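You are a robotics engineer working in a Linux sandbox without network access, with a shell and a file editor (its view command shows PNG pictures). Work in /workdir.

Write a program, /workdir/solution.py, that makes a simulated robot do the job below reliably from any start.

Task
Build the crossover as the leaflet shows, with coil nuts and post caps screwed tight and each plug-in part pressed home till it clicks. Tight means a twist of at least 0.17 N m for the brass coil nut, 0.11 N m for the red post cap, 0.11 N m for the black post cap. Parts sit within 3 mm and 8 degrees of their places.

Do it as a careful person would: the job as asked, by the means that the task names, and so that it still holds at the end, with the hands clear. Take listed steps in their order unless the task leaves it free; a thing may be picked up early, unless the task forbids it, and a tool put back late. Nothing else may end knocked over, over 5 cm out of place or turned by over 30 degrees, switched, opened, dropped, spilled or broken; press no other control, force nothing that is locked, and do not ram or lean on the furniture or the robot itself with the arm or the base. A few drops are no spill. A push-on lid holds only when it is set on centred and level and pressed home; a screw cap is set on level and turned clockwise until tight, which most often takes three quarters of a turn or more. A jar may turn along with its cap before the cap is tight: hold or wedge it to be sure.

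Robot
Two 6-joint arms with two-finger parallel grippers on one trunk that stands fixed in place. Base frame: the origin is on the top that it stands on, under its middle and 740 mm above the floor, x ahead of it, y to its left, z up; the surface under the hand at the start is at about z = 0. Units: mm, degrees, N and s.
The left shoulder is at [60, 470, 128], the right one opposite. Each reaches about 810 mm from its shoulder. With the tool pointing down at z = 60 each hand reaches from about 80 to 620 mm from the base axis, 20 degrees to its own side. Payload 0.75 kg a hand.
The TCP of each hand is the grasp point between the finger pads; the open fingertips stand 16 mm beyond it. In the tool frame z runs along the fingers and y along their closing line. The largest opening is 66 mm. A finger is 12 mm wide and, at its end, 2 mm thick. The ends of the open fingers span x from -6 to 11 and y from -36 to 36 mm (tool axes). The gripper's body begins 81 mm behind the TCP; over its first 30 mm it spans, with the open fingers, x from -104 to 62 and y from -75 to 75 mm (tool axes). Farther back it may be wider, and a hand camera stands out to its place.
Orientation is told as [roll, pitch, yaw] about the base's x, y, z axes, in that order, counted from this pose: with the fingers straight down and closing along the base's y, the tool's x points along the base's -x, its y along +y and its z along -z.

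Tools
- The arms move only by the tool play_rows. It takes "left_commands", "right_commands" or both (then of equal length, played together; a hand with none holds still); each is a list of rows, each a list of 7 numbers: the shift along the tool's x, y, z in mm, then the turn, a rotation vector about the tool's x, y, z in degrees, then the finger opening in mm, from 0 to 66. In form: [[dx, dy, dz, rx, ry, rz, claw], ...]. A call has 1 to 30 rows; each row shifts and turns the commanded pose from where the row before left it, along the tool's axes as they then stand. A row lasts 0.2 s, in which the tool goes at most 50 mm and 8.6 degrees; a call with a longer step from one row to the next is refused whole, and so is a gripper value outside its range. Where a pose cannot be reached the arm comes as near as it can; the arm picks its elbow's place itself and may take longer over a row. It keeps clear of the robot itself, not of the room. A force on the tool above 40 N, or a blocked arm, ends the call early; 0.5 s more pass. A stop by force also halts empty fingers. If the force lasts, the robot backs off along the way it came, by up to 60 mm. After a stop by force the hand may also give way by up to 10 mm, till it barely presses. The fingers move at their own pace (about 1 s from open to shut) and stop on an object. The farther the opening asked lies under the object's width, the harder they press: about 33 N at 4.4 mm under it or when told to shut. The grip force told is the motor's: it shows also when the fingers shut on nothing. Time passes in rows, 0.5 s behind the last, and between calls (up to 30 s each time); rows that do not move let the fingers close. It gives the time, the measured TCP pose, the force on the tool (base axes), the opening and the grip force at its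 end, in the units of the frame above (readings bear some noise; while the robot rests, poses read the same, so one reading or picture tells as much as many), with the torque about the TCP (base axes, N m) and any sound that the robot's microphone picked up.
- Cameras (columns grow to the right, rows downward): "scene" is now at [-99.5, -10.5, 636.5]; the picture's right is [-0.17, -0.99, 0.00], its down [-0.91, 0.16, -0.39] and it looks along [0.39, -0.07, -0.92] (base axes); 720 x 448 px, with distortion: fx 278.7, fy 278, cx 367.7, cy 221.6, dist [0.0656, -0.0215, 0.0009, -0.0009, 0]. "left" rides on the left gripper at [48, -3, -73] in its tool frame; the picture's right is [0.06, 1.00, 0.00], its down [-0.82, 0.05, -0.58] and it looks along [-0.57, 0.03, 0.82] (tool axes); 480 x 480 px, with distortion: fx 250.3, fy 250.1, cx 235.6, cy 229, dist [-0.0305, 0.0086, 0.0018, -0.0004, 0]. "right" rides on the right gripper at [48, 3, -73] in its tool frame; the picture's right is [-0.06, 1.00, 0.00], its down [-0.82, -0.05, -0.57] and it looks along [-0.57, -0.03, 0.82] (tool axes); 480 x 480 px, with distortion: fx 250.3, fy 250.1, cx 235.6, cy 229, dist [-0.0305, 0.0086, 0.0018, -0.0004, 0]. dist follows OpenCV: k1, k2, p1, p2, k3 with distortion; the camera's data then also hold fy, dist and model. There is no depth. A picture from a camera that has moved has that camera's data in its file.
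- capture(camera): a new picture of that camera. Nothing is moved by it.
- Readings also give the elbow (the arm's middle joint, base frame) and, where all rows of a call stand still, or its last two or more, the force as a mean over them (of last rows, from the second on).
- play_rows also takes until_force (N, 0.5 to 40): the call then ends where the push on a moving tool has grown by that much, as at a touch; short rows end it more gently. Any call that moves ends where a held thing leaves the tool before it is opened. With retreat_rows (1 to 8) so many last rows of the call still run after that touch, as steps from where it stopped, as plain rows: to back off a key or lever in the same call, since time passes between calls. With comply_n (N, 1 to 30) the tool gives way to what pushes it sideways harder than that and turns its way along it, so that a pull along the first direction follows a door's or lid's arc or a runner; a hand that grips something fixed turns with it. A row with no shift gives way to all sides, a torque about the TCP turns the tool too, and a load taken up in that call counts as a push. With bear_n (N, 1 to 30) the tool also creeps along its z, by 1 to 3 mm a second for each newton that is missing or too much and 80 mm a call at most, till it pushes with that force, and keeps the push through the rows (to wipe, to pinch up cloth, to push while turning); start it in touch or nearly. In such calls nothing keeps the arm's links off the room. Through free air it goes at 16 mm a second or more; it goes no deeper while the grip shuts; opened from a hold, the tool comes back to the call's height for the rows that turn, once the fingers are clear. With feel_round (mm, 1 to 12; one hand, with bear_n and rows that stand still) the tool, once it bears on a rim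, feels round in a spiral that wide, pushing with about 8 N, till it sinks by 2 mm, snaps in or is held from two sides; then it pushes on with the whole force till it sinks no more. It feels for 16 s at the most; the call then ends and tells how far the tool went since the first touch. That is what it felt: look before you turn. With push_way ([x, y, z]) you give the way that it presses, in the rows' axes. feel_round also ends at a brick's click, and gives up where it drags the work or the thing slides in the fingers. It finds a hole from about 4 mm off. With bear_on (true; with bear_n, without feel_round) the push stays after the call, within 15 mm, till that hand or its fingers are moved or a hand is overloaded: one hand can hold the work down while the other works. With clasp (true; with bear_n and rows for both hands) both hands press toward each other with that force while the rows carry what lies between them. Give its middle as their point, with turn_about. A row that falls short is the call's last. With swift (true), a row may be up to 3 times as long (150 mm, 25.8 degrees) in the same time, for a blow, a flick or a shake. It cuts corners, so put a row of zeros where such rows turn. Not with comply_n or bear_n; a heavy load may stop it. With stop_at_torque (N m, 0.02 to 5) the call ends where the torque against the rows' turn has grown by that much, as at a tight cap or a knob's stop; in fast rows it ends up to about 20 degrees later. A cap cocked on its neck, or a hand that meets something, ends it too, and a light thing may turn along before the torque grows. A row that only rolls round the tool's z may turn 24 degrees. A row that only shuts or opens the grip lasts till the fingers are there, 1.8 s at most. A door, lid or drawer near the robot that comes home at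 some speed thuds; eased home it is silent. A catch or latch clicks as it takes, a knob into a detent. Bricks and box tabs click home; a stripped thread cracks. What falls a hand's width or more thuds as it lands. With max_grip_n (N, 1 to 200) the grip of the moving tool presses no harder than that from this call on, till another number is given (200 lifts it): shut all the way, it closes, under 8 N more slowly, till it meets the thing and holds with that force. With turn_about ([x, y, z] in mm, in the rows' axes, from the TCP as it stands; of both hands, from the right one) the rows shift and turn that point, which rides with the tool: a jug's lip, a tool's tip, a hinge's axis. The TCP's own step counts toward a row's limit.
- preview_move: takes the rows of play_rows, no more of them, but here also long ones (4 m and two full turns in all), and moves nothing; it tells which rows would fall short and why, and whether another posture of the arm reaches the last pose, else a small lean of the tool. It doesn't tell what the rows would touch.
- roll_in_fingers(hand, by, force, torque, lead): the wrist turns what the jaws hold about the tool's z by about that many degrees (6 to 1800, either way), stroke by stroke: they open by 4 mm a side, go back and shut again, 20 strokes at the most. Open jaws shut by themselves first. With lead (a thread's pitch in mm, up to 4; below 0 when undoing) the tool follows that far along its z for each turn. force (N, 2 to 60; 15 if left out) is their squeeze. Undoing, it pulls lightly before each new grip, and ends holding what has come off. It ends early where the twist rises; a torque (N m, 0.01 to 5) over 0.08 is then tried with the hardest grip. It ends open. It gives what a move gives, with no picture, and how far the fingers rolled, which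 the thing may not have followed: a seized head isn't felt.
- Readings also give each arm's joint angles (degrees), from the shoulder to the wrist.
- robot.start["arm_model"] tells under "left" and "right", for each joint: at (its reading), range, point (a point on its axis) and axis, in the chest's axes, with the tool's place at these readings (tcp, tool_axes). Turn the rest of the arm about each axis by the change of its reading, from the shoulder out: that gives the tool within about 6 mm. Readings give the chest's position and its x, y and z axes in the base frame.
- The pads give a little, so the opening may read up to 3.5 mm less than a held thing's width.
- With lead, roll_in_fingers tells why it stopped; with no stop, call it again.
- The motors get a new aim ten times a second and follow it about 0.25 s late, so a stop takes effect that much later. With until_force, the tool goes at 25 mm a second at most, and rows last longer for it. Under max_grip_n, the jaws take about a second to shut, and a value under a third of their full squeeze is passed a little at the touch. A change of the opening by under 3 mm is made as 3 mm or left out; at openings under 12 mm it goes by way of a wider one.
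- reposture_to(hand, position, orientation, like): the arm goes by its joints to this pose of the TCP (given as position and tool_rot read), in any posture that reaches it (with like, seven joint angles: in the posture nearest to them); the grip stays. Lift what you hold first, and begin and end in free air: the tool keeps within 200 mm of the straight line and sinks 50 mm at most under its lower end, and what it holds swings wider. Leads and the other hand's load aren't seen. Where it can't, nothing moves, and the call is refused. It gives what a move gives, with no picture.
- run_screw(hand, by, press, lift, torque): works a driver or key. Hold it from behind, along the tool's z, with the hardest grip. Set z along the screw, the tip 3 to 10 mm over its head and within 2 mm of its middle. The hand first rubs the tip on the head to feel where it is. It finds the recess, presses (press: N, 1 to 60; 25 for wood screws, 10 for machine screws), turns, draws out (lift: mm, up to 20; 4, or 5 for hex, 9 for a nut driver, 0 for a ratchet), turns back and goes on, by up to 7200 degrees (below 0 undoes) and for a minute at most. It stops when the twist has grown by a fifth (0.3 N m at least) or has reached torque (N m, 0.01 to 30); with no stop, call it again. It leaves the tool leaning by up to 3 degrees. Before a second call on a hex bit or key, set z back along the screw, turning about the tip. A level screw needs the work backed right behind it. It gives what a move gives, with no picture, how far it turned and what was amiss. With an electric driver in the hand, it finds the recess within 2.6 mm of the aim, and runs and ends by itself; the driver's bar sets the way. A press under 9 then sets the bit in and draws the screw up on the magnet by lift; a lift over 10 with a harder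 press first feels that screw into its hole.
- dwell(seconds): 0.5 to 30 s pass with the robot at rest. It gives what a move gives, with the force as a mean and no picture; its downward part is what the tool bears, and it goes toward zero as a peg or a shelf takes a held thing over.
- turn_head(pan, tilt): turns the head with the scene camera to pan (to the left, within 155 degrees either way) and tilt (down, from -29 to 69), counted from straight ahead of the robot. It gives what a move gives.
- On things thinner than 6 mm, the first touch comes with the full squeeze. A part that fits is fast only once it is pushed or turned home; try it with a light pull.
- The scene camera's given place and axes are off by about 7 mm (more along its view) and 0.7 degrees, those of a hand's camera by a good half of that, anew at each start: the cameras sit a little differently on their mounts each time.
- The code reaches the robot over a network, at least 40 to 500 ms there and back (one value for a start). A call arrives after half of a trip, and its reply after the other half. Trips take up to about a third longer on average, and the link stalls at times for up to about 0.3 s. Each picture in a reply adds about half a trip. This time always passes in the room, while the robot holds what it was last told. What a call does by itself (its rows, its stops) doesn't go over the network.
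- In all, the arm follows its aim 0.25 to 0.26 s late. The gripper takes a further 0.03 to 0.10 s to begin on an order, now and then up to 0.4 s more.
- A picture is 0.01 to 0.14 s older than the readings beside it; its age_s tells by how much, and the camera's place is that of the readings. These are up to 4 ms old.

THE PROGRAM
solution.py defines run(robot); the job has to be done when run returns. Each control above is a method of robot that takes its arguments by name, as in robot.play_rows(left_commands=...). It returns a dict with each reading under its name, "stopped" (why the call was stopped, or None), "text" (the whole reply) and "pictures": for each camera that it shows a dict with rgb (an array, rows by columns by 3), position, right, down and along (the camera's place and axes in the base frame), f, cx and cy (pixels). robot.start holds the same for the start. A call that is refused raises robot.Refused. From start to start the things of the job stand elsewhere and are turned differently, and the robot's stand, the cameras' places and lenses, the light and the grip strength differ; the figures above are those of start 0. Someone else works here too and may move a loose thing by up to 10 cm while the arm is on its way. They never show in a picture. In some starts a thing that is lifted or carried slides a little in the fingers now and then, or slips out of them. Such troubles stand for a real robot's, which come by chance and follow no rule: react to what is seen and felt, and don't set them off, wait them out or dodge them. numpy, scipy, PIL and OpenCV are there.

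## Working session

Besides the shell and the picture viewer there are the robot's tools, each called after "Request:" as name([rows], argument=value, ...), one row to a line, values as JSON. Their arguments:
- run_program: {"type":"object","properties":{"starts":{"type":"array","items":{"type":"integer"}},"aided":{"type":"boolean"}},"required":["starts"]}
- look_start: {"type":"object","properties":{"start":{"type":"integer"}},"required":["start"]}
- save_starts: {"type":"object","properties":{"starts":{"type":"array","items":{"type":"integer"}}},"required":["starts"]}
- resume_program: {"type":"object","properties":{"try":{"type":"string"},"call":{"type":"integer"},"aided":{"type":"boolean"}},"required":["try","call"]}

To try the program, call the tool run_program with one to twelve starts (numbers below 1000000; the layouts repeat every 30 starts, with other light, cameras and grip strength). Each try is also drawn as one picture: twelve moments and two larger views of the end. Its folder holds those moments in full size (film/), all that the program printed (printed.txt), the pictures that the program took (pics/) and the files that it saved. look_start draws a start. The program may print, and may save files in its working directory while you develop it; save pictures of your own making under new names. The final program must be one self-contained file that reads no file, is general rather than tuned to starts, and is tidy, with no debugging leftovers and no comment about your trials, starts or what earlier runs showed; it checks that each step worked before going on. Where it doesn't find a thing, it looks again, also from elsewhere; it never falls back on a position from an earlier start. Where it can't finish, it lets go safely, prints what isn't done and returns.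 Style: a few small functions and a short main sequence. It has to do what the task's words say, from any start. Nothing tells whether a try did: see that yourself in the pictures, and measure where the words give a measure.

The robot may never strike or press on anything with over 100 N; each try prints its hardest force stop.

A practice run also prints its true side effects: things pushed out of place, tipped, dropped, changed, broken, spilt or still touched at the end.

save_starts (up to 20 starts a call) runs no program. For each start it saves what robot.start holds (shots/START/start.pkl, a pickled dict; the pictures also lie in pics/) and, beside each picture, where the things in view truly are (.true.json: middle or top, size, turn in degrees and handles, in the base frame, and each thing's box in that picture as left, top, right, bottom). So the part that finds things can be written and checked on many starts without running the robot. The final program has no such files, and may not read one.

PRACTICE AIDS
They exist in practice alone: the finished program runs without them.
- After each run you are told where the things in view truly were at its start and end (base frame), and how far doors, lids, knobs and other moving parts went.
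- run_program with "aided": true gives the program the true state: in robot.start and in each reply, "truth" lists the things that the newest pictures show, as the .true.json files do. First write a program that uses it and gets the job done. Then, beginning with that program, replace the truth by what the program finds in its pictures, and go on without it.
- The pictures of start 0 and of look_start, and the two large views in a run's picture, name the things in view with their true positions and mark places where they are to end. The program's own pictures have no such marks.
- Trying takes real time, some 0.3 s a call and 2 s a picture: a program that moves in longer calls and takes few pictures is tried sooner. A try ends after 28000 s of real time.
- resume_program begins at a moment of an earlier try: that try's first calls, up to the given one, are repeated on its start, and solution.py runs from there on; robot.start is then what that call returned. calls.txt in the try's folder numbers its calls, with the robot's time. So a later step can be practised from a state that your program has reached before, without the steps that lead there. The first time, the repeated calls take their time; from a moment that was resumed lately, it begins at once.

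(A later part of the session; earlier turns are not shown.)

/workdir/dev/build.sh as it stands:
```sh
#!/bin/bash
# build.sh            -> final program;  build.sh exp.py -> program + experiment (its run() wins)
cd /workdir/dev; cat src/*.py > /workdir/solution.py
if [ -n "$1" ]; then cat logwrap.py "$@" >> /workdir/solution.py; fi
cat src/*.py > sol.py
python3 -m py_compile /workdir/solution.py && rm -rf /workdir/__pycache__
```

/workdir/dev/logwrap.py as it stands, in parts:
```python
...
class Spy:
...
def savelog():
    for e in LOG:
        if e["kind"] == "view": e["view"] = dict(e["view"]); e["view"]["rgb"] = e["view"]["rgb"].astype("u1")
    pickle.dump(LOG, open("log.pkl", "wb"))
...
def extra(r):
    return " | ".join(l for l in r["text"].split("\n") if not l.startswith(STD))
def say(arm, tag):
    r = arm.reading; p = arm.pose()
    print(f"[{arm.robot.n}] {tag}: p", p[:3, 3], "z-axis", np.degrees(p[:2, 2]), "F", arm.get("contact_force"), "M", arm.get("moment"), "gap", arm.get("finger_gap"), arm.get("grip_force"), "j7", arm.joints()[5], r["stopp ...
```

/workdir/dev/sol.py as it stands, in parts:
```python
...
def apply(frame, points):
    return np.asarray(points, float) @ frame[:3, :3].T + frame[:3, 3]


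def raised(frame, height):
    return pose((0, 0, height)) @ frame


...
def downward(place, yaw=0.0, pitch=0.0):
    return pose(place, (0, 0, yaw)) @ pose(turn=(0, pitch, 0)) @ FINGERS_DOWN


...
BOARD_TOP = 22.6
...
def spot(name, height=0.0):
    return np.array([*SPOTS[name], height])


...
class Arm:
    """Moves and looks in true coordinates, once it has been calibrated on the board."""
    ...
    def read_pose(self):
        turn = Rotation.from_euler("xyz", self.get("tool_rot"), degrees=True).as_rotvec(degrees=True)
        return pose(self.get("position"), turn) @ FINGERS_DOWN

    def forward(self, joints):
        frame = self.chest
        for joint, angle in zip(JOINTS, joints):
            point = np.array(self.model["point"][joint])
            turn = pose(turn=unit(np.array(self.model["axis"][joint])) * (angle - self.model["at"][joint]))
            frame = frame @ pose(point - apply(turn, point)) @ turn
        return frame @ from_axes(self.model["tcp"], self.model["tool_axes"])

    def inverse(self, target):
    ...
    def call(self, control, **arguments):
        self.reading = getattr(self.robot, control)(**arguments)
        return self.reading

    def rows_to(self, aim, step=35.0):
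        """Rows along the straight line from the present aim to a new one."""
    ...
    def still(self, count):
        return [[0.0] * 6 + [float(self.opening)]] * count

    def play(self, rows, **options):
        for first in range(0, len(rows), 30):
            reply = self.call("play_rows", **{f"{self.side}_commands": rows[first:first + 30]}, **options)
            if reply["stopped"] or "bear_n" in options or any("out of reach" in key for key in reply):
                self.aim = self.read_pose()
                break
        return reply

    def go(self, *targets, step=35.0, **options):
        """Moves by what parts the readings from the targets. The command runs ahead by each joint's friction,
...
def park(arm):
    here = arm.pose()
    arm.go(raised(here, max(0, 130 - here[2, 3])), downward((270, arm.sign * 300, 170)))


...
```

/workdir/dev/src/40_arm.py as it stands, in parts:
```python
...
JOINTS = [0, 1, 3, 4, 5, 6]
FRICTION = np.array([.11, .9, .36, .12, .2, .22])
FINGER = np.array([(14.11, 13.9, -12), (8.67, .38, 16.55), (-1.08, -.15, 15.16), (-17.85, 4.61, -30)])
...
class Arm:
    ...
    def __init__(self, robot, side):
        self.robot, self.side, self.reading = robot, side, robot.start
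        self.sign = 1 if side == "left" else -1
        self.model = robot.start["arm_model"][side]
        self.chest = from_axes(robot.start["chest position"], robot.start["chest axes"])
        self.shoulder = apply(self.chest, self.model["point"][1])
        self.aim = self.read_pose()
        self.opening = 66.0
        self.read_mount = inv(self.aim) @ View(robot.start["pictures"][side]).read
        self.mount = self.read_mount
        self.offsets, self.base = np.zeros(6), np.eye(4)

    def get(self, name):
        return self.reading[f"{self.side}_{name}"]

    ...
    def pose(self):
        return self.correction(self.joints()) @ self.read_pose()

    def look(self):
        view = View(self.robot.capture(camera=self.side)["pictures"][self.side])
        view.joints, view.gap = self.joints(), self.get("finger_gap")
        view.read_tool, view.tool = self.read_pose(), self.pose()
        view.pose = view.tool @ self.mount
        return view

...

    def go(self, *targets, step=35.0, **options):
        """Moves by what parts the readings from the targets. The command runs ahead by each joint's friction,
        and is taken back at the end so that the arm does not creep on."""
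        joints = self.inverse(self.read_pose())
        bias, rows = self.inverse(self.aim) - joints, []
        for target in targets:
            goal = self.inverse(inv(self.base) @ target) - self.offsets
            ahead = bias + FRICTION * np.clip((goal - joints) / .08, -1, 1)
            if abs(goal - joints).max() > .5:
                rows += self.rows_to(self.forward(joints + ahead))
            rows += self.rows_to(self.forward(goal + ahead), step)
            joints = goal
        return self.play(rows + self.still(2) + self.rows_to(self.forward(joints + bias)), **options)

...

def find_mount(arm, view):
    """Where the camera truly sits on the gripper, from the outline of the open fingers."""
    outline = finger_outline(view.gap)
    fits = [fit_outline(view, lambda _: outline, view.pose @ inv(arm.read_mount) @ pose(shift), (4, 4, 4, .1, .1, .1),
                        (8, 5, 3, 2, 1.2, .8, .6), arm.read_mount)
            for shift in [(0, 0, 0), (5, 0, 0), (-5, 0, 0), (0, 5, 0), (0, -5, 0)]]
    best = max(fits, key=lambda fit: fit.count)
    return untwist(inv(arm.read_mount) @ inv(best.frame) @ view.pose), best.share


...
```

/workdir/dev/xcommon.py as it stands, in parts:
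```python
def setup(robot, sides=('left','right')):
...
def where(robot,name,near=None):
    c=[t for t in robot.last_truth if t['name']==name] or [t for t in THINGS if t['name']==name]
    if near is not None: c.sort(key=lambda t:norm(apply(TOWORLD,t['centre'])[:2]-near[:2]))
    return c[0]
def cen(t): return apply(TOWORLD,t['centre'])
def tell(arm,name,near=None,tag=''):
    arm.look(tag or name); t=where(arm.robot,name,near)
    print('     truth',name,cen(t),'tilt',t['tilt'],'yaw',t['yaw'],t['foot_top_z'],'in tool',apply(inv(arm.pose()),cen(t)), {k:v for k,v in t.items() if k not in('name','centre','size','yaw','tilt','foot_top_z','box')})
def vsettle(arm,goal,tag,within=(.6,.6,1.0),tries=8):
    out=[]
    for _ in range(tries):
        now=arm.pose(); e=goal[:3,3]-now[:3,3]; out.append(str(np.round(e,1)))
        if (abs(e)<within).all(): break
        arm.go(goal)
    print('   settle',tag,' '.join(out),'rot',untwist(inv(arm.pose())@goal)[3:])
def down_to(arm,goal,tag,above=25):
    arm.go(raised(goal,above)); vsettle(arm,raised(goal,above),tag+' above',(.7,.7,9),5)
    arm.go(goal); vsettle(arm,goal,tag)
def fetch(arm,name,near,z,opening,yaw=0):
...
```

```bash
cd /workdir/dev; cat > e6.py <<'E'
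def run(robot):
  robot=Spy(robot)
  try:
    L,R=Arm(robot,'left'),Arm(robot,'right'); park(R)
    g=downward((280,100,130)); L.go(g); L.go(g); L.call('dwell',seconds=20)
    for mode in (0,1,2):
      for j in (4,3):
        q=L.inverse(L.aim); q0=L.inverse(L.read_pose()); out=[]; c=0
        for step in [.1]*8+[-.1]*12+[.1]*4:
            q[j]+=step; c+=step; rows=[]
            if mode==1: rows=L.rows_to(L.forward(q+[0,0,0,0,0,3]))
            if mode==2: rows=L.rows_to(L.forward(q+[0,.5,0,0,0,0]))+L.rows_to(L.forward(q+[0,-.5,0,0,0,0]))
            L.play(rows+L.rows_to(L.forward(q))+L.still(2)); out.append([c,*(L.inverse(L.read_pose())-q0)])
        print('mode',mode,'joint',j); out=np.array(out)
        for k in (0,j+1,1,3,8-j): print('  ',k,' '.join('%3d'%round(100*v) for v in out[:,k]))
  finally: savelog()
E
./build.sh xcommon.py e6.py
```

```text
(no output)
```

Request:
run_program(starts=[5], aided=true)

```text
start 5: the program ran to its end; ended at 225 s after 148 calls; force stops 0; side effects: none; picture: runs/016_start5/film.png
truly, at the start (base frame, mm): large coil middle [409.0, 330.0, 18.0], turned -92.0 degrees; small coil middle [406.0, 242.0, 15.0], turned -92.0 degrees; brass coil nut middle [337.0, 331.0, 12.0], turned -92.0 degrees; brass coil nut middle [334.0, 251.0, 12.0], turned -92.0 degrees; blue plug-in capacitor middle [396.0, -282.0, 37.0], turned -85.0 degrees; red capacitor middle [273.0, -292.0, 32.0], turned -85.0 degrees; yellow capacitor middle [334.0, -287.0, 27.0], turned -85.0 degrees; white resistor middle [390.0, -202.0, 25.0], turned -85.0 degrees; green resistor middle [266.0, -212.0, 24.0], turned -85.0 degrees; orange fuse middle [328.0, -207.0, 27.0], turned -85.0 degrees; red post cap middle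 [274.0, 253.0, 15.0], turned -92.0 degrees; black post cap middle [277.0, 333.0, 15.0], turned -92.0 degrees; grey parts tray middle [331.0, -247.0, 10.0], turned -85.0 degrees; blue parts tray middle [348.0, 290.0, 7.0], turned -92.0 degrees; crossover board middle [340.0, 25.0, 29.0], turned -90.0 degrees; crossover leaflet middle [595.0, 43.0, 133.0], turned -94.0 degrees
truly, at the end (base frame, mm): large coil middle [409.0, 330.0, 18.0], turned -92.0 degrees; small coil middle [406.0, 242.0, 15.0], turned -92.0 degrees; brass coil nut middle [337.0, 331.0, 12.0], turned -92.0 degrees; brass coil nut middle [334.0, 251.0, 12.0], turned -92.0 degrees; blue plug-in capacitor middle [396.0, -282.0, 37.0], turned -85.0 degrees; red capacitor middle [273.0, -292.0, 32.0], turned -85.0 degrees; yellow capacitor middle [334.0, -287.0, 27.0], turned -85.0 degrees; white resistor middle [390.0, -202.0, 25.0], turned -85.0 degrees; green resistor middle [266.0, -212.0, 24.0], turned -85.0 degrees; orange fuse middle [328.0, -207.0, 27.0], turned -85.0 degrees; red post cap middle [274.0, 253.0, 15.0], turned -92.0 degrees; black post cap middle [277.0, 333.0, 15.0], turned -92.0 degrees; crossover board middle [340.0, 25.0, 29.0], turned -90.0 degrees; grey parts tray middle [331.0, -247.0, 10.0], turned -85.0 degrees; blue parts tray middle [348.0, 290.0, 7.0], turned -92.0 degrees; crossover leaflet middle [595.0, 43.0, 133.0], turned -94.0 degrees
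-30 -20 -10   0
   4   0  14  14  14  19  19  19  19  19  11  11  16  16  16  16   7   7   7   7 -53 -53 -26 -26 -26
   1   0   1   1   2   3   3   6   7   9  13  14  13  12   7   0   1   1  -1  -1   0   1   2   1   1
   3  -6  -3   2  -4   7  12  12   9   5   7   4  13  11  13  14  12  19  20  20  23  20  14   8   3
   5   5   0  -3  -1 -12 -15 -15 -12  -8 -13 -12 -22 -21 -23 -24 -31 -34 -35 -35 -36 -33 -16 -11  -8
mode 1 joint 4
   0  10  20  30  40  50  60  70  80  70  60  50  40  30  20  10   0 -10 -20 -30 -40 -30 -20 -10   0
   5   5 -10  20  34  56  62  61  64  76  57  30  41  38  19  19   7  10   0 -36 -47 -46 -10 -17   7
   1   2   1  -3   7   2   4   7   5   6   6   7  10   8   7   9   3   4   4   7  11   6   5   5   5
   3   5   7   9   7   2   3  -2  -1  -6  -7  -1  -4 -12  -8  -4 -10 -11  -8   1   1   2  -6   1  -1
   4   9  14  21   2  14  23   0  23  18   5  21  16   7  18   4  14   0   5  12  -6  18  11   2  23
mode 1 joint 3
   0  10  20  30  40  50  60  70  80  70  60  50  40  30  20  10   0 -10 -20 -30 -40 -30 -20 -10   0
   4  -2   0  18  14  19  46  48  56  46  37  33  28  23  14  -4  -9 -14 -18 -23 -28 -41 -32 -23  -9
   1  -2   1  -2   0   5   1   2   7   7   1   3   2   2   2   6   6   7   4   4   5   5   1   2   2
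   3  -9  -5  -3  -4  -1  -5   4   9   1 -12 -15 -21 -19 -18 -20 -21 -27 -21 -27 -29 -14 -19 -19 -23
   5  27   4  15   1 -11   8 -18 -17   4   8  -4   8  18  12   2  11  24  10  19  30   2   9  15   9
mode 2 joint 4
   0  10  20  30  40  50  60  70  80  70  60  50  40  30  20  10   0 -10 -20 -30 -40 -30 -20 -10   0
   5  -3  -2  14  17  42  50  61  56  43  38  27   9   0  -3   9 -24 -19 -25 -59 -60 -54 -48 -25 -42
   1  -3   1   3   5   4   2   1  -1   0  -1   0   4   4   1  -1   6   4   1   3   0   1  -5  -5  -2
   3   5  16   8   9   8   8  15  28  33  34  36  35  43  45  38  39  34  39  42  44  40  43  40  43
   4   0 -14  12  -2  -3  -9 -11  -2  18   9  -9   2  -7   7   2 -14   9   0   7   7  -7   2   0  11
mode 2 joint 3
   0  10  20  30  40  50  60  70  80  70  60  50  40  30  20  10   0 -10 -20 -30 -40 -30 -20 -10   0
   4 -11  21  21  30  53  34  53  67  53  48  48  28  33  25  11  11  -4 -21 -27 -49 -30 -25  -2 -12
   1  -1  -2  -4  -1  -6   4   2   4   6   8   7  11  10   8   6   6   7   7   5   8   7   7   3  10
   3  -1   4  11  11   9 -13 -12 -15  -8 -16 -16 -15 -19 -11 -19 -20 -23 -20 -19 -27 -30 -24 -28 -34
   5  18  21  19  24  28  61  51  48  49  62  65  76  70  63  70  72  79  70  80  84  69  60  63  85
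```

```bash
cd /workdir; head -8 $(ls -d runs/* | tail -1)/printed.txt
```

```text
mode 0 joint 4
   0  10  20  30  40  50  60  70  80  70  60  50  40  30  20  10   0 -10 -20 -30 -40 -30 -20 -10   0
   5   2  72  74  78  69  71  70 101 106 109 110 113  71  71  67  69  63  20  20  20   9  10   8  48
   1   0  -3   1   1  -1  -1  -1   0   1   1  -2  -2  -7  -7  -1  -1  -4  -3  -4  -4  -8  -8  -8  -9
   3  -1 -10 -16 -19 -14 -16 -13 -16 -21 -23 -26 -31 -31 -31 -29 -32 -30 -37 -34 -34 -28 -29 -25 -30
   4   0   9   0   0   5   5   5  -2  -2  -2  12  12   2   2  -7  -7  -2   2   2   2   7   7   7   9
mode 0 joint 3
   0  10  20  30  40  50  60  70  80  70  60  50  40  30  20  10   0 -10 -20 -30 -40 -30 -20 -10   0
```

```bash
cd /workdir/dev
python3 - <<'E'
s=open('src/40_arm.py').read()
a=s.index("    def go(self, *targets"); b=s.index("def find_mount")
new='''    def solve(self, target):
        return self.inverse(inv(self.base) @ target) - self.offsets

    def go(self, *targets, step=35.0, **options):
        """The command runs ahead by each joint's friction, and is taken back at the end so that nothing creeps on."""
        joints, rows = self.inverse(self.read_pose()), []
        for target in targets:
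            goal = self.solve(target)
            ahead = self.bias + FRICTION * np.clip((goal - joints) / .1, -1, 1)
            if abs(goal - joints).max() > .5:
                rows += self.rows_to(self.forward(joints + ahead))
            rows += self.rows_to(self.forward(goal + ahead), step)
            joints = goal
        return self.play(rows + self.still(2) + self.rows_to(self.forward(joints + self.bias)), **options)

    def grip(self, opening, **options):
        self.opening = opening
        self.play(self.still(1), **options)
        return self.get("finger_gap")

    def correct(self, goal):
        self.bias = self.bias + .6 * (self.solve(goal) - self.inverse(self.read_pose()))
        self.go(goal)

    def settle(self, goal, within=(.5, .5, .8), tries=10):
        """In free air: goes on correcting till the readings say that the hand is at the goal."""
        for _ in range(tries):
            if (abs(goal[:3, 3] - self.pose()[:3, 3]) < within).all():
                break
            self.correct(goal)


'''
s=s[:a]+new+s[b:]
s=s.replace("FRICTION = np.array([.11, .9, .36, .12, .2, .22])","FRICTION = np.array([.1, .9, .36, .05, .05, .15])")
s=s.replace("self.offsets, self.base = np.zeros(6), np.eye(4)","self.offsets, self.bias, self.base = np.zeros(6), np.zeros(6), np.eye(4)")
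s=s.replace("                self.aim = self.read_pose()\n                break","                self.aim, self.bias = self.read_pose(), np.zeros(6)\n                break")
open('src/40_arm.py','w').write(s)
s=open('xcommon.py').read()
s=s.replace("        arm.go(goal)\n","        arm.correct(goal)\n").replace("within=(.6,.6,1.0),tries=8","within=(.5,.5,.8),tries=10").replace("(.7,.7,9),5","(1,1,1.5),5")
open('xcommon.py','w').write(s)
E
cat >> xcommon.py <<'E'
def probe(arm,name,top,depth,offsets,near=None):
    for d in offsets:
        g=pose((*d,0))@top; arm.go(raised(g,1.5)); arm.settle(raised(g,1.5)); p0=arm.pose()[:3,3]-top[:3,3]
        arm.go(raised(g,-depth),step=2); p1=arm.pose()[:3,3]-top[:3,3]
        print(f'[{arm.robot.n}] probe',d,'from',p0,'to',p1,'F',arm.get('contact_force'),extra(arm.reading))
        arm.go(raised(g,4),step=3)
    arm.look(); print('board',cen(where(arm.robot,'crossover board'))-BOARD[:3,3])
E
cat > e5.py <<'E'
def run(robot):
  robot=Spy(robot)
  try:
    L,R=setup(robot,('left',))
    fetch(L,'large coil',None,27,66)
    s=apply(BOARD,spot('L1')); print('L1',s)
    g=downward((s[0],s[1],BOARD_TOP+22+34.5)); L.go(raised(g,35)); L.go(raised(g,10)); L.settle(raised(g,10)); tell(L,'large coil')
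    probe(L,'large coil',g,9,[(0,0),(.8,0),(1.5,0),(2.2,0),(3,0),(-.8,0),(-1.5,0),(-2.2,0),(0,1),(0,2),(0,-1),(0,-2)])
    L.go(raised(g,1.5)); L.settle(raised(g,1.5)); L.go(raised(g,-33.5),step=4); say(L,'down')
    L.grip(66); say(L,'open'); L.go(raised(L.pose(),60)); tell(L,'large coil')
    fetch(L,'brass coil nut',s+(0,300,0),23.5,45)
    g=downward((s[0],s[1],BOARD_TOP+18.5+34.5)); L.go(raised(g,35)); L.go(raised(g,10)); L.settle(raised(g,10)); tell(L,'brass coil nut',s)
    probe(L,'brass coil nut',g,7,[(0,0),(.8,0),(1.5,0),(2.2,0),(3,0),(-.8,0),(-1.5,0),(-2.2,0),(0,1),(0,2),(0,-1),(0,-2),(0,0)])
  finally: savelog()
E
./build.sh xcommon.py e5.py
```

```text
(no output)
```

Request:
run_program(starts=[3], aided=true)

```text
start 3: the program ran to its end; ended at 301 s after 187 calls; force stops 0; side effects: xo nut0 is still touched; picture: runs/017_start3/film.png
truly, at the start (base frame, mm): large coil middle [324.0, 270.0, 18.0], turned -96.0 degrees; small coil middle [316.0, 183.0, 15.0], turned -96.0 degrees; brass coil nut middle [253.0, 275.0, 12.0], turned -96.0 degrees; brass coil nut middle [245.0, 196.0, 12.0], turned -96.0 degrees; blue plug-in capacitor middle [302.0, -316.0, 37.0], turned -87.0 degrees; red capacitor middle [178.0, -322.0, 32.0], turned -87.0 degrees; yellow capacitor middle [240.0, -319.0, 27.0], turned -87.0 degrees; white resistor middle [298.0, -236.0, 25.0], turned -87.0 degrees; green resistor middle [174.0, -242.0, 24.0], turned -87.0 degrees; orange fuse middle [236.0, -239.0, 27.0], turned -87.0 degrees; red post cap middle [185.0, 202.0, 15.0], turned -96.0 degrees; black post cap middle [193.0, 281.0, 15.0], turned -96.0 degrees; crossover board middle [240.0, -25.0, 29.0], turned -90.0 degrees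; blue parts tray middle [261.0, 234.0, 7.0], turned -96.0 degrees; crossover leaflet middle [509.0, -77.0, 133.0], turned -91.0 degrees; grey parts tray middle [238.0, -279.0, 10.0], turned -87.0 degrees
truly, at the end (base frame, mm): large coil middle [274.0, 64.0, 35.0], turned -95.0 degrees; small coil middle [316.0, 183.0, 15.0], turned -96.0 degrees; brass coil nut middle [274.0, 63.0, 67.0], turned -107.0 degrees; brass coil nut middle [245.0, 196.0, 12.0], turned -96.0 degrees; blue plug-in capacitor middle [302.0, -316.0, 37.0], turned -87.0 degrees; red capacitor middle [178.0, -322.0, 32.0], turned -87.0 degrees; yellow capacitor middle [240.0, -319.0, 27.0], turned -87.0 degrees; white resistor middle [298.0, -236.0, 25.0], turned -87.0 degrees; green resistor middle [174.0, -242.0, 24.0], turned -87.0 degrees; orange fuse middle [236.0, -239.0, 27.0], turned -87.0 degrees; red post cap middle [185.0, 202.0, 15.0], turned -96.0 degrees; black post cap middle [193.0, 281.0, 15.0], turned -96.0 degrees; crossover board middle [239.0, -24.0, 29.0], turned -89.0 degrees; grey parts tray middle [238.0, -279.0, 10.0], turned -87.0 degrees; blue parts tray middle [261.0, 234.0, 7.0], turned -96.0 degrees; crossover leaflet middle [509.0, -77.0, 133.0], turned -91.0 degrees
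 from [-1.72  0.18  1.52] to [-0.26  0.48 -7.52] F [1.7, -0.3, -1.8] 
[79] probe (0, 1) from [-0.35  0.69  1.41] to [ 0.01  1.14 -4.91] F [0.2, 2.5, -2.6] 
[85] probe (0, 2) from [0.01 2.12 1.93] to [ 0.45  0.21 -4.81] F [1.3, -1.2, -1.7] 
[90] probe (0, -1) from [ 0.04 -1.04  2.23] to [ 0.2  -0.58 -8.2 ] F [0.0, 1.0, -2.1] 
[95] probe (0, -2) from [ 0.32 -1.55  1.03] to [ 0.66 -0.72 -6.81] F [0.4, 1.1, -0.9] 
board [0.  0.  6.4]
[102] down: p [267.06  55.08  48.84] z-axis [ 0.12 -0.27] F [1.2, -0.3, -2.5] M [0.02, 0.01, 0.02] gap 53.0 32.9 j7 61.5 None 
[103] open: p [267.38  55.36  48.88] z-axis [ 0.32 -0.27] F [0.7, -1.5, 0.2] M [0.03, 0.05, -0.01] gap 65.9 0.1 j7 61.7 None 
     truth large coil [266.44  54.48  35.  ] tilt 0 yaw -96.0 [22.0, 48.0] in tool [ 1.4   0.09 76.64] {}
   settle brass coil nut above [ 1.2  1.2 -5. ] [-0.2  0.5 -1.5] [ 0.1 -0.1  0. ] rot [ 0.01 -0.09  0.18]
   settle brass coil nut [ 0.2  0.8 -1.4] [0.1 0.5 0.2] [-0.4  0.4  0.1] rot [-0.06  0.16  0.12]
[115] gripped: p [243.8  267.    23.59] z-axis [ 0.06 -0.06] F [-0.5, 0.1, -0.3] M [-0.01, -0.06, -0.02] gap 23.8 33.6 j7 44.6 None 
     truth brass coil nut [242.44 266.48 103.  ] tilt 0 yaw -96.0 [96.0, 109.0] in tool [ 1.11 -0.57 11.59] {}
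     truth brass coil nut [264.44  55.48  73.  ] tilt 0 yaw -96.0 [66.0, 80.0] in tool [ 1.84 -0.18 12.1 ] {}
[128] probe (0, 0) from [0.1  0.06 2.12] to [ 0.51  0.38 -2.94] F [1.0, -0.2, 8.5] 
[133] probe (0.8, 0) from [1.06 0.04 0.72] to [ 0.8   0.32 -3.08] F [-2.0, 2.2, 1.7] 
[136] probe (1.5, 0) from [1.57 0.37 1.1 ] to [ 0.7   0.52 -2.99] F [-1.3, 3.0, -1.4] 
[140] probe (2.2, 0) from [1.7  0.18 1.9 ] to [ 1.62  0.25 -2.9 ] F [-1.0, 2.5, 7.5] 
[145] probe (3, 0) from [ 3.01 -0.02  1.36] to [ 2.28  0.53 -2.9 ] F [-1.2, 2.7, 5.0] 
[150] probe (-0.8, 0) from [-0.98 -0.31  1.79] to [-1.37 -0.05  0.08] F [-1.5, 2.5, 5.1] 
[154] probe (-1.5, 0) from [-1.32 -0.02  2.08] to [-1.21  0.11 -0.04] F [-1.5, 1.4, 4.0] 
[159] probe (-2.2, 0) from [-2.27 -0.35  2.03] to [-2.14 -0.65  0.13] F [-1.1, 2.0, 5.4] 
[164] probe (0, 1) from [0.1  0.64 1.44] to [ 0.42  1.32 -3.07] F [-1.0, 2.7, 2.8] 
[172] probe (0, 2) from [0.3  1.75 1.43] to [-0.22  1.81 -2.83] F [0.3, -0.8, 3.6] 
[176] probe (0, -1) from [ 0.27 -1.13  1.98] to [ 0.5  -1.72  0.14] F [-1.2, 3.0, 5.6] 
[179] probe (0, -2) from [ 0.21 -1.55  1.82] to [ 0.47 -2.51  0.31] F [-2.0, 2.9, 5.6] 
[185] probe (0, 0) from [0.12 0.46 1.33] to [ 0.06  1.21 -2.84] F [0.1, 2.9, 7.0] 
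board [-1.   1.   6.4]
```

```bash
cd /workdir; head -24 $(ls -d runs/* | tail -1)/printed.txt
```

```text
left 6 [ 0.    0.08 -0.2  -4.85  0.06 -0.01] [-24.54  -9.62  -0.69   0.04   0.03  -1.59]
   settle large coil above [0.6 0.1 0.3] rot [-0.19 -0.33  0.09]
   settle large coil [0.7 0.6 0.3] [-0.2  1.4 -0.1] [ 0.   0.3 -0.2] rot [-0.04  0.02  0.08]
[25] gripped: p [314.57 262.46  27.29] z-axis [0.12 0.16] F [0.2, 1.3, 0.3] M [-0.09, 0.09, 0.02] gap 53.0 32.9 j7 36.7 None 
     truth large coil [313.44 264.48 106.  ] tilt 0 yaw -96.0 [93.0, 119.0] in tool [-0.35  0.33  8.81] {}
L1 [266.44  55.48  22.6 ]
     truth large coil [266.44  54.48  80.  ] tilt 0 yaw -96.0 [66.0, 93.0] in tool [ 0.06 -0.73  9.2 ] {}
[40] probe (0, 0) from [0.41 0.2  1.18] to [-0.19  0.91 -8.07] F [-0.5, 0.9, -3.3] 
[46] probe (0.8, 0) from [ 0.82 -0.26  1.55] to [ 0.97 -0.29 -6.3 ] F [0.0, -1.2, -1.1] 
[50] probe (1.5, 0) from [1.26 0.34 1.48] to [ 1.25 -0.3  -4.05] F [-2.6, 2.8, -1.6] 
[53] probe (2.2, 0) from [ 2.29 -0.48  1.85] to [ 1.4   0.15 -6.62] F [-1.4, 0.5, -3.0] 
[56] probe (3, 0) from [ 2.64 -0.08  2.19] to [ 1.42 -0.27 -1.8 ] F [-2.3, 4.0, 5.9] 
[61] probe (-0.8, 0) from [-0.49 -0.29  1.26] to [-0.54  0.26 -5.05] F [0.5, 1.9, -2.6] 
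[66] probe (-1.5, 0) from [-1.41  0.17  1.34] to [-0.21  0.69 -4.97] F [3.0, -2.3, -2.1] 
[73] probe (-2.2, 0) from [-1.72  0.18  1.52] to [-0.26  0.48 -7.52] F [1.7, -0.3, -1.8] 
[79] probe (0, 1) from [-0.35  0.69  1.41] to [ 0.01  1.14 -4.91] F [0.2, 2.5, -2.6] 
[85] probe (0, 2) from [0.01 2.12 1.93] to [ 0.45  0.21 -4.81] F [1.3, -1.2, -1.7] 
[90] probe (0, -1) from [ 0.04 -1.04  2.23] to [ 0.2  -0.58 -8.2 ] F [0.0, 1.0, -2.1] 
[95] probe (0, -2) from [ 0.32 -1.55  1.03] to [ 0.66 -0.72 -6.81] F [0.4, 1.1, -0.9] 
board [0.  0.  6.4]
[102] down: p [267.06  55.08  48.84] z-axis [ 0.12 -0.27] F [1.2, -0.3, -2.5] M [0.02, 0.01, 0.02] gap 53.0 32.9 j7 61.5 None 
[103] open: p [267.38  55.36  48.88] z-axis [ 0.32 -0.27] F [0.7, -1.5, 0.2] M [0.03, 0.05, -0.01] gap 65.9 0.1 j7 61.7 None 
     truth large coil [266.44  54.48  35.  ] tilt 0 yaw -96.0 [22.0, 48.0] in tool [ 1.4   0.09 76.64] {}
   settle brass coil nut above [ 1.2  1.2 -5. ] [-0.2  0.5 -1.5] [ 0.1 -0.1  0. ] rot [ 0.01 -0.09  0.18]
```

```bash
cd /workdir/dev
cat >> xcommon.py <<'E'
def roll(arm,by,rate=12,dz=0,**o):
    n=int(np.ceil(abs(by)/rate)); rows=[[0,0,dz/n,0,0,by/n,float(arm.opening)]]*n
    arm.aim=arm.aim@pose((0,0,dz),(0,0,by)); return arm.play(rows+arm.still(2),**o)
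def brief(arm,tag,ref):
    print(f"[{arm.robot.n}] {tag} j7 {arm.joints()[5]:.0f} p",arm.pose()[:3,3]-ref,'F',arm.get('contact_force'),'Mz',arm.get('moment')[2],'gap',arm.get('finger_gap'),arm.get('grip_force'),arm.reading['stopped'] or '',extra(arm.reading))
def coil_on(robot,L):
    fetch(L,'large coil',None,27,66)
    s=apply(BOARD,spot('L1'))
    g=downward((s[0],s[1],BOARD_TOP+22+34.5)); L.go(raised(g,35)); L.go(raised(g,1.5)); L.settle(raised(g,1.5)); L.go(raised(g,-36),step=4); say(L,'down')
    L.grip(66); L.go(raised(L.pose(),60)); tell(L,'large coil'); return s
E
cat > e5.py <<'E'
def run(robot):
  robot=Spy(robot)
  try:
    L,R=setup(robot,('left',)); s=coil_on(robot,L)
    fetch(L,'brass coil nut',s+(0,300,0),23.5,45)
    g=downward((s[0],s[1],BOARD_TOP+18.5+34.5)); L.go(raised(g,35)); L.go(raised(g,10)); L.settle(raised(g,10)); tell(L,'brass coil nut',s)
    L.go(raised(g,1.5)); L.settle(raised(g,1.5)); L.go(raised(g,-6),step=2); ref=g[:3,3]; brief(L,'on',ref)
    for stroke in range(4):
        while L.joints()[5]>-120:
            r=roll(L,40,8,.3,stop_at_torque=.15); brief(L,'roll',ref)
            if r['stopped']: break
        tell(L,'brass coil nut',s); tell(L,'crossover board')
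        if r['stopped']: break
        L.grip(40); z=L.pose()[2,3]; roll(L,L.joints()[5]-160,24); tell(L,'brass coil nut',s)
        h=downward((s[0],s[1],z),np.degrees(np.arctan2(-L.pose()[1,0],-L.pose()[0,0]))); L.go(h); L.settle(h); L.grip(0); brief(L,'regrip',ref)
  finally: savelog()
E
./build.sh xcommon.py e5.py
```

```text
(no output)
```

Request:
run_program(starts=[3], aided=true)

```text
start 3: the program ran to its end; ended at 184 s after 126 calls; force stops 0; side effects: xo nut0 is still touched; picture: runs/018_start3/film.png
truly, at the start (base frame, mm): large coil middle [324.0, 270.0, 18.0], turned -96.0 degrees; small coil middle [316.0, 183.0, 15.0], turned -96.0 degrees; brass coil nut middle [253.0, 275.0, 12.0], turned -96.0 degrees; brass coil nut middle [245.0, 196.0, 12.0], turned -96.0 degrees; blue plug-in capacitor middle [302.0, -316.0, 37.0], turned -87.0 degrees; red capacitor middle [178.0, -322.0, 32.0], turned -87.0 degrees; yellow capacitor middle [240.0, -319.0, 27.0], turned -87.0 degrees; white resistor middle [298.0, -236.0, 25.0], turned -87.0 degrees; green resistor middle [174.0, -242.0, 24.0], turned -87.0 degrees; orange fuse middle [236.0, -239.0, 27.0], turned -87.0 degrees; red post cap middle [185.0, 202.0, 15.0], turned -96.0 degrees; black post cap middle [193.0, 281.0, 15.0], turned -96.0 degrees; crossover board middle [240.0, -25.0, 29.0], turned -90.0 degrees; blue parts tray middle [261.0, 234.0, 7.0], turned -96.0 degrees; crossover leaflet middle [509.0, -77.0, 133.0], turned -91.0 degrees; grey parts tray middle [238.0, -279.0, 10.0], turned -87.0 degrees
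truly, at the end (base frame, mm): large coil middle [275.0, 63.0, 35.0], turned -96.0 degrees; small coil middle [316.0, 183.0, 15.0], turned -96.0 degrees; brass coil nut middle [276.0, 63.0, 58.0], turned -59.0 degrees; brass coil nut middle [245.0, 196.0, 12.0], turned -96.0 degrees; blue plug-in capacitor middle [302.0, -316.0, 37.0], turned -87.0 degrees; red capacitor middle [178.0, -322.0, 32.0], turned -87.0 degrees; yellow capacitor middle [240.0, -319.0, 27.0], turned -87.0 degrees; white resistor middle [298.0, -236.0, 25.0], turned -87.0 degrees; green resistor middle [174.0, -242.0, 24.0], turned -87.0 degrees; orange fuse middle [236.0, -239.0, 27.0], turned -87.0 degrees; red post cap middle [185.0, 202.0, 15.0], turned -96.0 degrees; black post cap middle [193.0, 281.0, 15.0], turned -96.0 degrees; crossover board middle [240.0, -25.0, 29.0], turned -90.0 degrees; grey parts tray middle [238.0, -279.0, 10.0], turned -87.0 degrees; blue parts tray middle [261.0, 234.0, 7.0], turned -96.0 degrees; crossover leaflet middle [509.0, -77.0, 133.0], turned -91.0 degrees
22.6 32.8  
[85] roll j7 -120 p [ 0.34  0.24 -4.23] F [-0.4, 1.5, 3.5] Mz 0.04 gap 22.6 32.9  
     truth brass coil nut [266.44  55.48  59.  ] tilt 0 yaw 142.0 [53.0, 66.0] in tool [-0.35  0.24 12.37] {}
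     truth crossover board [230.44 -32.52  29.  ] tilt 0 yaw -90.0 [0.0, 57.0] in tool [-33.32  89.41  42.4 ] {}
     truth brass coil nut [266.44  55.48  59.  ] tilt 0 yaw 142.0 [53.0, 66.0] in tool [-1.4   0.46 12.12] {}
[93] regrip j7 160 p [-0.16 -0.8  -4.4 ] F [0.2, -1.2, 1.7] Mz 0.04 gap 23.0 32.8  
[94] roll j7 120 p [-1.26 -0.7  -4.61] F [-0.2, -0.8, 1.7] Mz 0.03 gap 23.0 33.0  
[95] roll j7 80 p [-1.63 -0.28 -4.72] F [-2.3, 2.6, 4.1] Mz 0.04 gap 23.0 33.0  
[96] roll j7 40 p [-1.68  0.53 -4.8 ] F [-3.3, 5.3, 2.9] Mz 0.08 gap 23.0 32.4  
[97] roll j7 0 p [-1.31  1.23 -4.91] F [-2.4, 5.1, 9.6] Mz 0.08 gap 23.0 33.5  
[98] roll j7 -40 p [-0.2   1.62 -5.08] F [-2.8, 5.3, 4.3] Mz 0.03 gap 23.0 32.7  
[99] roll j7 -80 p [ 0.67  1.07 -5.04] F [-0.6, 3.0, 2.8] Mz 0.04 gap 23.0 32.8  
[100] roll j7 -120 p [ 0.65  0.48 -5.26] F [0.9, 1.1, 4.5] Mz 0.04 gap 23.0 32.3  
     truth brass coil nut [266.44  55.48  58.  ] tilt 0 yaw -139.0 [52.0, 65.0] in tool [-0.67  0.47 12.34] {}
     truth crossover board [230.44 -32.52  29.  ] tilt 0 yaw -90.0 [0.0, 57.0] in tool [-33.99  89.47  41.48] {}
     truth brass coil nut [266.44  55.48  58.  ] tilt 0 yaw -139.0 [52.0, 65.0] in tool [-1.15  0.74 11.79] {}
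[109] regrip j7 160 p [-0.51 -0.71 -5.82] F [0.3, -1.2, 1.5] Mz 0.0 gap 23.8 33.1  
[110] roll j7 120 p [-0.93 -0.6  -5.89] F [-0.6, 0.1, 0.8] Mz 0.03 gap 23.8 33.3  
[111] roll j7 80 p [-1.13 -0.01 -5.98] F [-2.8, 3.4, 2.0] Mz 0.04 gap 23.8 32.7  
[112] roll j7 40 p [-1.11  0.54 -6.22] F [-2.6, 3.8, 2.4] Mz 0.05 gap 23.8 33.5  
[113] roll j7 0 p [-0.68  0.82 -6.38] F [-5.0, 5.3, 2.4] Mz 0.0 gap 23.8 33.1  
[114] roll j7 -40 p [-0.17  0.9  -6.54] F [-0.8, 3.1, 4.1] Mz 0.01 gap 23.8 33.1  
[115] roll j7 -80 p [ 0.3   0.92 -6.47] F [-0.7, 4.4, 5.1] Mz -0.01 gap 23.8 33.1  
[116] roll j7 -120 p [ 0.43  0.39 -6.58] F [-0.4, 2.6, 5.2] Mz 0.0 gap 23.8 32.7  
     truth brass coil nut [266.44  55.48  58.  ] tilt 0 yaw -59.0 [51.0, 64.0] in tool [-0.41  0.39 11.02] {}
     truth crossover board [230.44 -32.52  29.  ] tilt 0 yaw -90.0 [0.0, 57.0] in tool [-33.77  89.38  40.14] {}
     truth brass coil nut [266.44  55.48  58.  ] tilt 0 yaw -59.0 [51.0, 64.0] in tool [-0.92  0.08 10.41] {}
[126] regrip j7 160 p [-0.62  0.26 -6.73] F [-1.5, 2.0, -0.3] Mz -0.01 gap 23.8 32.6
```

```bash
cd /workdir; head -c -2900 $(ls -d runs/* | tail -1)/printed.txt
```

```text
left 6 [ 0.    0.07 -0.22 -4.87  0.11 -0.1 ] [-24.44 -10.06  -1.     0.05   0.02  -1.52]
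   settle large coil above [ 1.2 -0.2  1. ] [-0.6  1.6 -1.8] [ 0.1 -0.3  0.7] rot [-0.07  0.18 -0.18]
   settle large coil [-0.4  0.5  0. ] [ 0.4 -0.1  1. ] [0.4 0.4 0.8] rot [-0.11  0.11 -0.17]
[27] gripped: p [314.19 262.26  26.36] z-axis [ 0.01 -0.11] F [0.8, -1.7, 0.0] M [-0.06, 0.0, 0.03] gap 53.4 33.1 j7 36.1 None 
     truth large coil [314.44 263.48 106.  ] tilt 0 yaw -96.0 [93.0, 120.0] in tool [-0.7  -0.24  8.47] {}
[38] down: p [266.21  55.37  47.57] z-axis [ 0.13 -0.56] F [-0.1, -0.7, -2.8] M [0.05, -0.01, 0.02] gap 53.4 33.0 j7 61.6 None 
     truth large coil [265.44  55.48  35.  ] tilt 0 yaw -96.0 [22.0, 48.0] in tool [-0.    1.82 77.06] {}
   settle brass coil nut above [ 1.   0.6 -5. ] [-1.   0.9 -1.3] rot [-0.54  0.41 -0.07]
   settle brass coil nut [ 0.9  0.6 -0.3] [-0.1  0.6 -1. ] [ 0.1  0.3 -0.1] rot [-0.11 -0.05 -0.1 ]
[50] gripped: p [243.57 267.01  23.83] z-axis [-0.05 -0.1 ] F [-1.7, 1.0, -1.1] M [-0.06, -0.08, -0.04] gap 23.8 33.1 j7 43.9 None 
     truth brass coil nut [242.44 268.48 103.  ] tilt 0 yaw -95.0 [97.0, 110.0] in tool [ 1.08  0.04 12.  ] {}
     truth brass coil nut [265.44  55.48  73.  ] tilt 0 yaw -96.0 [66.0, 79.0] in tool [ 1.25 -0.27 12.26] {}
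[64] on j7 62 p [ 0.41  0.56 -2.71] F [-0.2, 1.2, 6.1] Mz 0.01 gap 23.4 33.1  
[65] roll j7 22 p [ 0.11 -0.45 -2.77] F [-0.6, -0.1, 2.9] Mz 0.05 gap 23.4 33.2  
[66] roll j7 -18 p [-0.36 -0.65 -3.05] F [-0.2, 1.3, 1.2] Mz 0.07 gap 23.4 33.3  
[67] roll j7 -58 p [-1.14 -0.56 -2.93] F [0.2, 0.1, 5.3] Mz 0.03 gap 23.4 33.0  
[68] roll j7 -98 p [-1.58 -0.02 -3.15] F [-2.1, 3.8, 5.7] Mz 0.05 gap 23.4 32.9  
[69] roll j7 -138 p [-1.35  0.72 -3.37] F [-2.9, 4.7, 7.2] Mz 0.01 gap 23.4 32.7  
     truth brass coil nut [266.44  55.48  60.  ] tilt 0 yaw 61.0 [53.0, 66.0] in tool [ 1.54  0.24 12.23] {}
     truth crossover board [230.44 -32.52  29.  ] tilt 0 yaw -90.0 [0.0, 57.0] in tool [-2.91 95.24 43.16] {}
     truth brass coil nut [266.44  55.48  60.  ] tilt 0 yaw 61.0 [53.0, 66.0] in tool [-1.29  0.12 10.87] {}
[78] regrip j7 160 p [-0.39 -0.32 -3.24] F [-1.6, 2.3, -0.4] Mz 0.01 gap 22.6 32.9  
[79] roll j7 120 p [-0.93 -0.22 -3.37] F [-1.0, -0.3, 2.6] Mz 0.02 gap 22.6 32
```

```bash
cd /workdir/dev; cat >> xcommon.py <<'E'
def regrip(L,s,op=40,**o):
    L.grip(op); z=L.pose()[2,3]; roll(L,L.joints()[5]-160,24)
    h=downward((s[0],s[1],z),np.degrees(np.arctan2(-L.pose()[1,0],-L.pose()[0,0]))); L.go(h); L.settle(h); L.grip(0,**o)
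E
cat > e5.py <<'E'
def run(robot):
  robot=Spy(robot)
  try:
    L,R=setup(robot,('left',)); s=coil_on(robot,L)
    fetch(L,'brass coil nut',s+(0,300,0),23.5,45)
    g=downward((s[0],s[1],BOARD_TOP+18.5+34.5)); L.go(raised(g,35)); L.go(raised(g,10)); L.settle(raised(g,10)); tell(L,'brass coil nut',s)
    L.go(raised(g,1.5)); L.settle(raised(g,1.5)); L.go(raised(g,-6),step=2); ref=g[:3,3]; brief(L,'on',ref)
    total=0
    for stroke in range(4):
        by=L.joints()[5]+160; total+=by
        r=roll(L,by,16,by/240,stop_at_torque=.12); brief(L,'roll %d'%total,ref)
        regrip(L,s); brief(L,'regrip',ref)
    hit=0
    for k in range(60):
        by=3 if hit else 10; total+=by
        r=roll(L,by,3); brief(L,'roll %d'%total,ref)
        if L.get('moment')[2]>.1 or hit:
            hit+=1
            if hit%3==1: L.look(); print('   board',where(robot,'crossover board')['yaw'],'nut',where(robot,'brass coil nut',s)['yaw'],where(robot,'brass coil nut',s)['foot_top_z'],'coil',where(robot,'large coil')['yaw'])
        if hit>20 or L.joints()[5]<-160: break
  finally: savelog()
E
./build.sh xcommon.py e5.py
```

```text
(no output)
```

Request:
run_program(starts=[3], aided=true)

```text
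start 3: the program ran to its end; ended at 202 s after 120 calls; force stops 0; side effects: xo nut0 is still touched; picture: runs/019_start3/film.png
truly, at the start (base frame, mm): large coil middle [324.0, 270.0, 18.0], turned -96.0 degrees; small coil middle [316.0, 183.0, 15.0], turned -96.0 degrees; brass coil nut middle [253.0, 275.0, 12.0], turned -96.0 degrees; brass coil nut middle [245.0, 196.0, 12.0], turned -96.0 degrees; blue plug-in capacitor middle [302.0, -316.0, 37.0], turned -87.0 degrees; red capacitor middle [178.0, -322.0, 32.0], turned -87.0 degrees; yellow capacitor middle [240.0, -319.0, 27.0], turned -87.0 degrees; white resistor middle [298.0, -236.0, 25.0], turned -87.0 degrees; green resistor middle [174.0, -242.0, 24.0], turned -87.0 degrees; orange fuse middle [236.0, -239.0, 27.0], turned -87.0 degrees; red post cap middle [185.0, 202.0, 15.0], turned -96.0 degrees; black post cap middle [193.0, 281.0, 15.0], turned -96.0 degrees; crossover board middle [240.0, -25.0, 29.0], turned -90.0 degrees; blue parts tray middle [261.0, 234.0, 7.0], turned -96.0 degrees; crossover leaflet middle [509.0, -77.0, 133.0], turned -91.0 degrees; grey parts tray middle [238.0, -279.0, 10.0], turned -87.0 degrees
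truly, at the end (base frame, mm): large coil middle [276.0, 62.0, 35.0], turned -96.0 degrees; small coil middle [316.0, 183.0, 15.0], turned -96.0 degrees; brass coil nut middle [276.0, 63.0, 56.0], turned -158.0 degrees; brass coil nut middle [245.0, 196.0, 12.0], turned -96.0 degrees; blue plug-in capacitor middle [302.0, -316.0, 37.0], turned -87.0 degrees; red capacitor middle [178.0, -322.0, 32.0], turned -87.0 degrees; yellow capacitor middle [240.0, -319.0, 27.0], turned -87.0 degrees; white resistor middle [298.0, -236.0, 25.0], turned -87.0 degrees; green resistor middle [174.0, -242.0, 24.0], turned -87.0 degrees; orange fuse middle [236.0, -239.0, 27.0], turned -87.0 degrees; red post cap middle [185.0, 202.0, 15.0], turned -96.0 degrees; black post cap middle [193.0, 281.0, 15.0], turned -96.0 degrees; crossover board middle [240.0, -25.0, 29.0], turned -90.0 degrees; grey parts tray middle [238.0, -279.0, 10.0], turned -87.0 degrees; blue parts tray middle [261.0, 234.0, 7.0], turned -96.0 degrees; crossover leaflet middle [509.0, -77.0, 133.0], turned -91.0 degrees
 F [-1.8, 2.7, 0.5] Mz 0.08 gap 22.6 32.4  
[93] roll 1240 j7 101 p [-0.61  0.2  -7.93] F [-2.4, 4.6, 0.8] Mz 0.07 gap 22.6 32.8  
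[94] roll 1250 j7 91 p [-0.69  0.16 -7.87] F [-1.6, 2.3, 0.0] Mz 0.0 gap 22.6 33.0  
[95] roll 1260 j7 81 p [-0.71  0.21 -7.93] F [-2.2, 2.6, 0.5] Mz 0.03 gap 22.6 32.8  
[96] roll 1270 j7 71 p [-0.68  0.16 -7.97] F [-0.6, 0.5, 4.5] Mz 0.05 gap 22.6 32.8  
[97] roll 1280 j7 60 p [-0.7   0.31 -8.03] F [-1.6, 1.9, 0.8] Mz 0.05 gap 22.6 33.3  
[98] roll 1290 j7 51 p [-0.7   0.31 -8.03] F [-1.4, 2.4, 0.1] Mz 0.03 gap 22.6 33.0  
[99] roll 1300 j7 40 p [-0.59  0.31 -8.12] F [0.1, 1.1, 4.9] Mz 0.0 gap 22.6 32.7  
[100] roll 1310 j7 31 p [-0.66  0.37 -8.06] F [-2.4, 2.4, 0.3] Mz 0.03 gap 22.6 32.9  
[101] roll 1320 j7 21 p [-0.56  0.36 -8.05] F [-1.9, 2.0, 0.2] Mz 0.03 gap 22.6 32.5  
[102] roll 1330 j7 10 p [-0.58  0.41 -8.12] F [-1.3, 1.8, 1.4] Mz 0.02 gap 22.6 33.0  
[103] roll 1340 j7 0 p [-0.57  0.51 -8.21] F [-0.8, 0.6, 6.0] Mz -0.02 gap 22.6 32.5  
[104] roll 1350 j7 -9 p [-0.57  0.51 -8.21] F [-2.6, 2.9, 0.2] Mz 0.08 gap 22.6 32.9  
[105] roll 1360 j7 -19 p [-0.52  0.48 -8.21] F [-2.4, 3.3, -0.9] Mz 0.06 gap 22.6 33.8  
[106] roll 1370 j7 -30 p [-0.47  0.51 -8.21] F [-0.4, 1.1, 1.1] Mz 0.03 gap 22.6 33.0  
[107] roll 1380 j7 -39 p [-0.42  0.48 -8.2 ] F [-0.5, 0.0, 4.0] Mz 0.03 gap 22.6 32.3  
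[108] roll 1390 j7 -50 p [-0.42  0.47 -8.2 ] F [-1.0, 1.8, 0.3] Mz 0.03 gap 22.6 33.1  
[109] roll 1400 j7 -59 p [-0.37  0.5  -8.2 ] F [-1.0, 0.9, -1.3] Mz 0.1 gap 22.6 33.4  
[110] roll 1410 j7 -69 p [-0.32  0.37 -8.3 ] F [-0.9, 1.3, 4.4] Mz 0.03 gap 22.6 33.0  
[111] roll 1420 j7 -80 p [-0.32  0.37 -8.3 ] F [-1.5, 2.4, -0.1] Mz 0.03 gap 22.6 33.3  
[112] roll 1430 j7 -89 p [-0.32  0.37 -8.3 ] F [-1.6, 3.1, 0.7] Mz 0.06 gap 22.6 32.2  
[113] roll 1440 j7 -100 p [-0.31  0.38 -8.4 ] F [0.3, 1.6, 5.1] Mz 0.02 gap 22.6 32.2  
[114] roll 1450 j7 -109 p [-0.32  0.28 -8.4 ] F [-1.9, 3.2, -0.1] Mz 0.07 gap 22.6 33.2  
[115] roll 1460 j7 -120 p [-0.27  0.3  -8.4 ] F [-2.2, 2.6, 0.8] Mz 0.04 gap 22.6 33.1  
[116] roll 1470 j7 -129 p [-0.27  0.3  -8.4 ] F [-0.8, 2.0, -0.2] Mz 0.08 gap 22.6 33.1  
[117] roll 1480 j7 -140 p [-0.27  0.21 -8.5 ] F [-0.1, -1.5, 1.2] Mz 0.0 gap 22.6 32.6  
[118] roll 1490 j7 -149 p [-0.27  0.21 -8.5 ] F [-1.8, 2.5, -0.6] Mz 0.06 gap 22.6 32.7  
[119] roll 1500 j7 -159 p [-0.33  0.18 -8.51] F [-2.0, 2.7, 0.0] Mz 0.05 gap 22.6 33.1  
[120] roll 1510 j7 -169 p [-0.32  0.18 -8.61] F [-0.4, -0.1, 6.9] Mz 0.05 gap 22.6 33.0
```

```bash
cd /workdir; head -c -2900 $(ls -d runs/* | tail -1)/printed.txt | tail -n +11
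```

```text
     truth brass coil nut [242.44 267.48 103.  ] tilt 0 yaw -95.0 [96.0, 109.0] in tool [ 1.13  0.08 10.87] {}
     truth brass coil nut [265.44  55.48  74.  ] tilt 0 yaw -96.0 [67.0, 80.0] in tool [ 1.45  0.02 11.63] {}
[62] on j7 62 p [ 1.14 -0.   -3.18] F [0.7, -1.0, 5.1] Mz -0.04 gap 23.8 33.1  
[63] roll 221 j7 -160 p [-1.49  1.13 -3.79] F [-3.1, 5.6, 7.9] Mz 0.07 gap 23.8 32.9  
[68] regrip j7 159 p [-0.2  -0.49 -4.22] F [-1.1, 2.2, 0.8] Mz 0.01 gap 23.8 33.0  
[69] roll 540 j7 -159 p [ 0.11 -0.31 -5.  ] F [-2.0, 0.7, 1.3] Mz 0.05 gap 23.8 32.9  
[75] regrip j7 160 p [-0.52 -0.01 -5.53] F [0.7, -0.4, 0.3] Mz -0.01 gap 23.8 33.1  
[76] roll 860 j7 -160 p [-0.45 -0.03 -6.62] F [-0.4, -1.9, 2.4] Mz 0.0 gap 23.8 33.1  
[82] regrip j7 160 p [-0.3  -0.45 -6.67] F [0.1, -1.1, 2.6] Mz 0.01 gap 23.0 33.1  
[83] roll 1180 j7 -160 p [ 0.14 -0.45 -7.6 ] F [0.3, 0.5, 2.5] Mz 0.04 gap 23.0 33.0  
[87] regrip j7 160 p [-0.45  0.07 -7.66] F [-2.0, 2.0, -0.3] Mz 0.0 gap 22.6 
```

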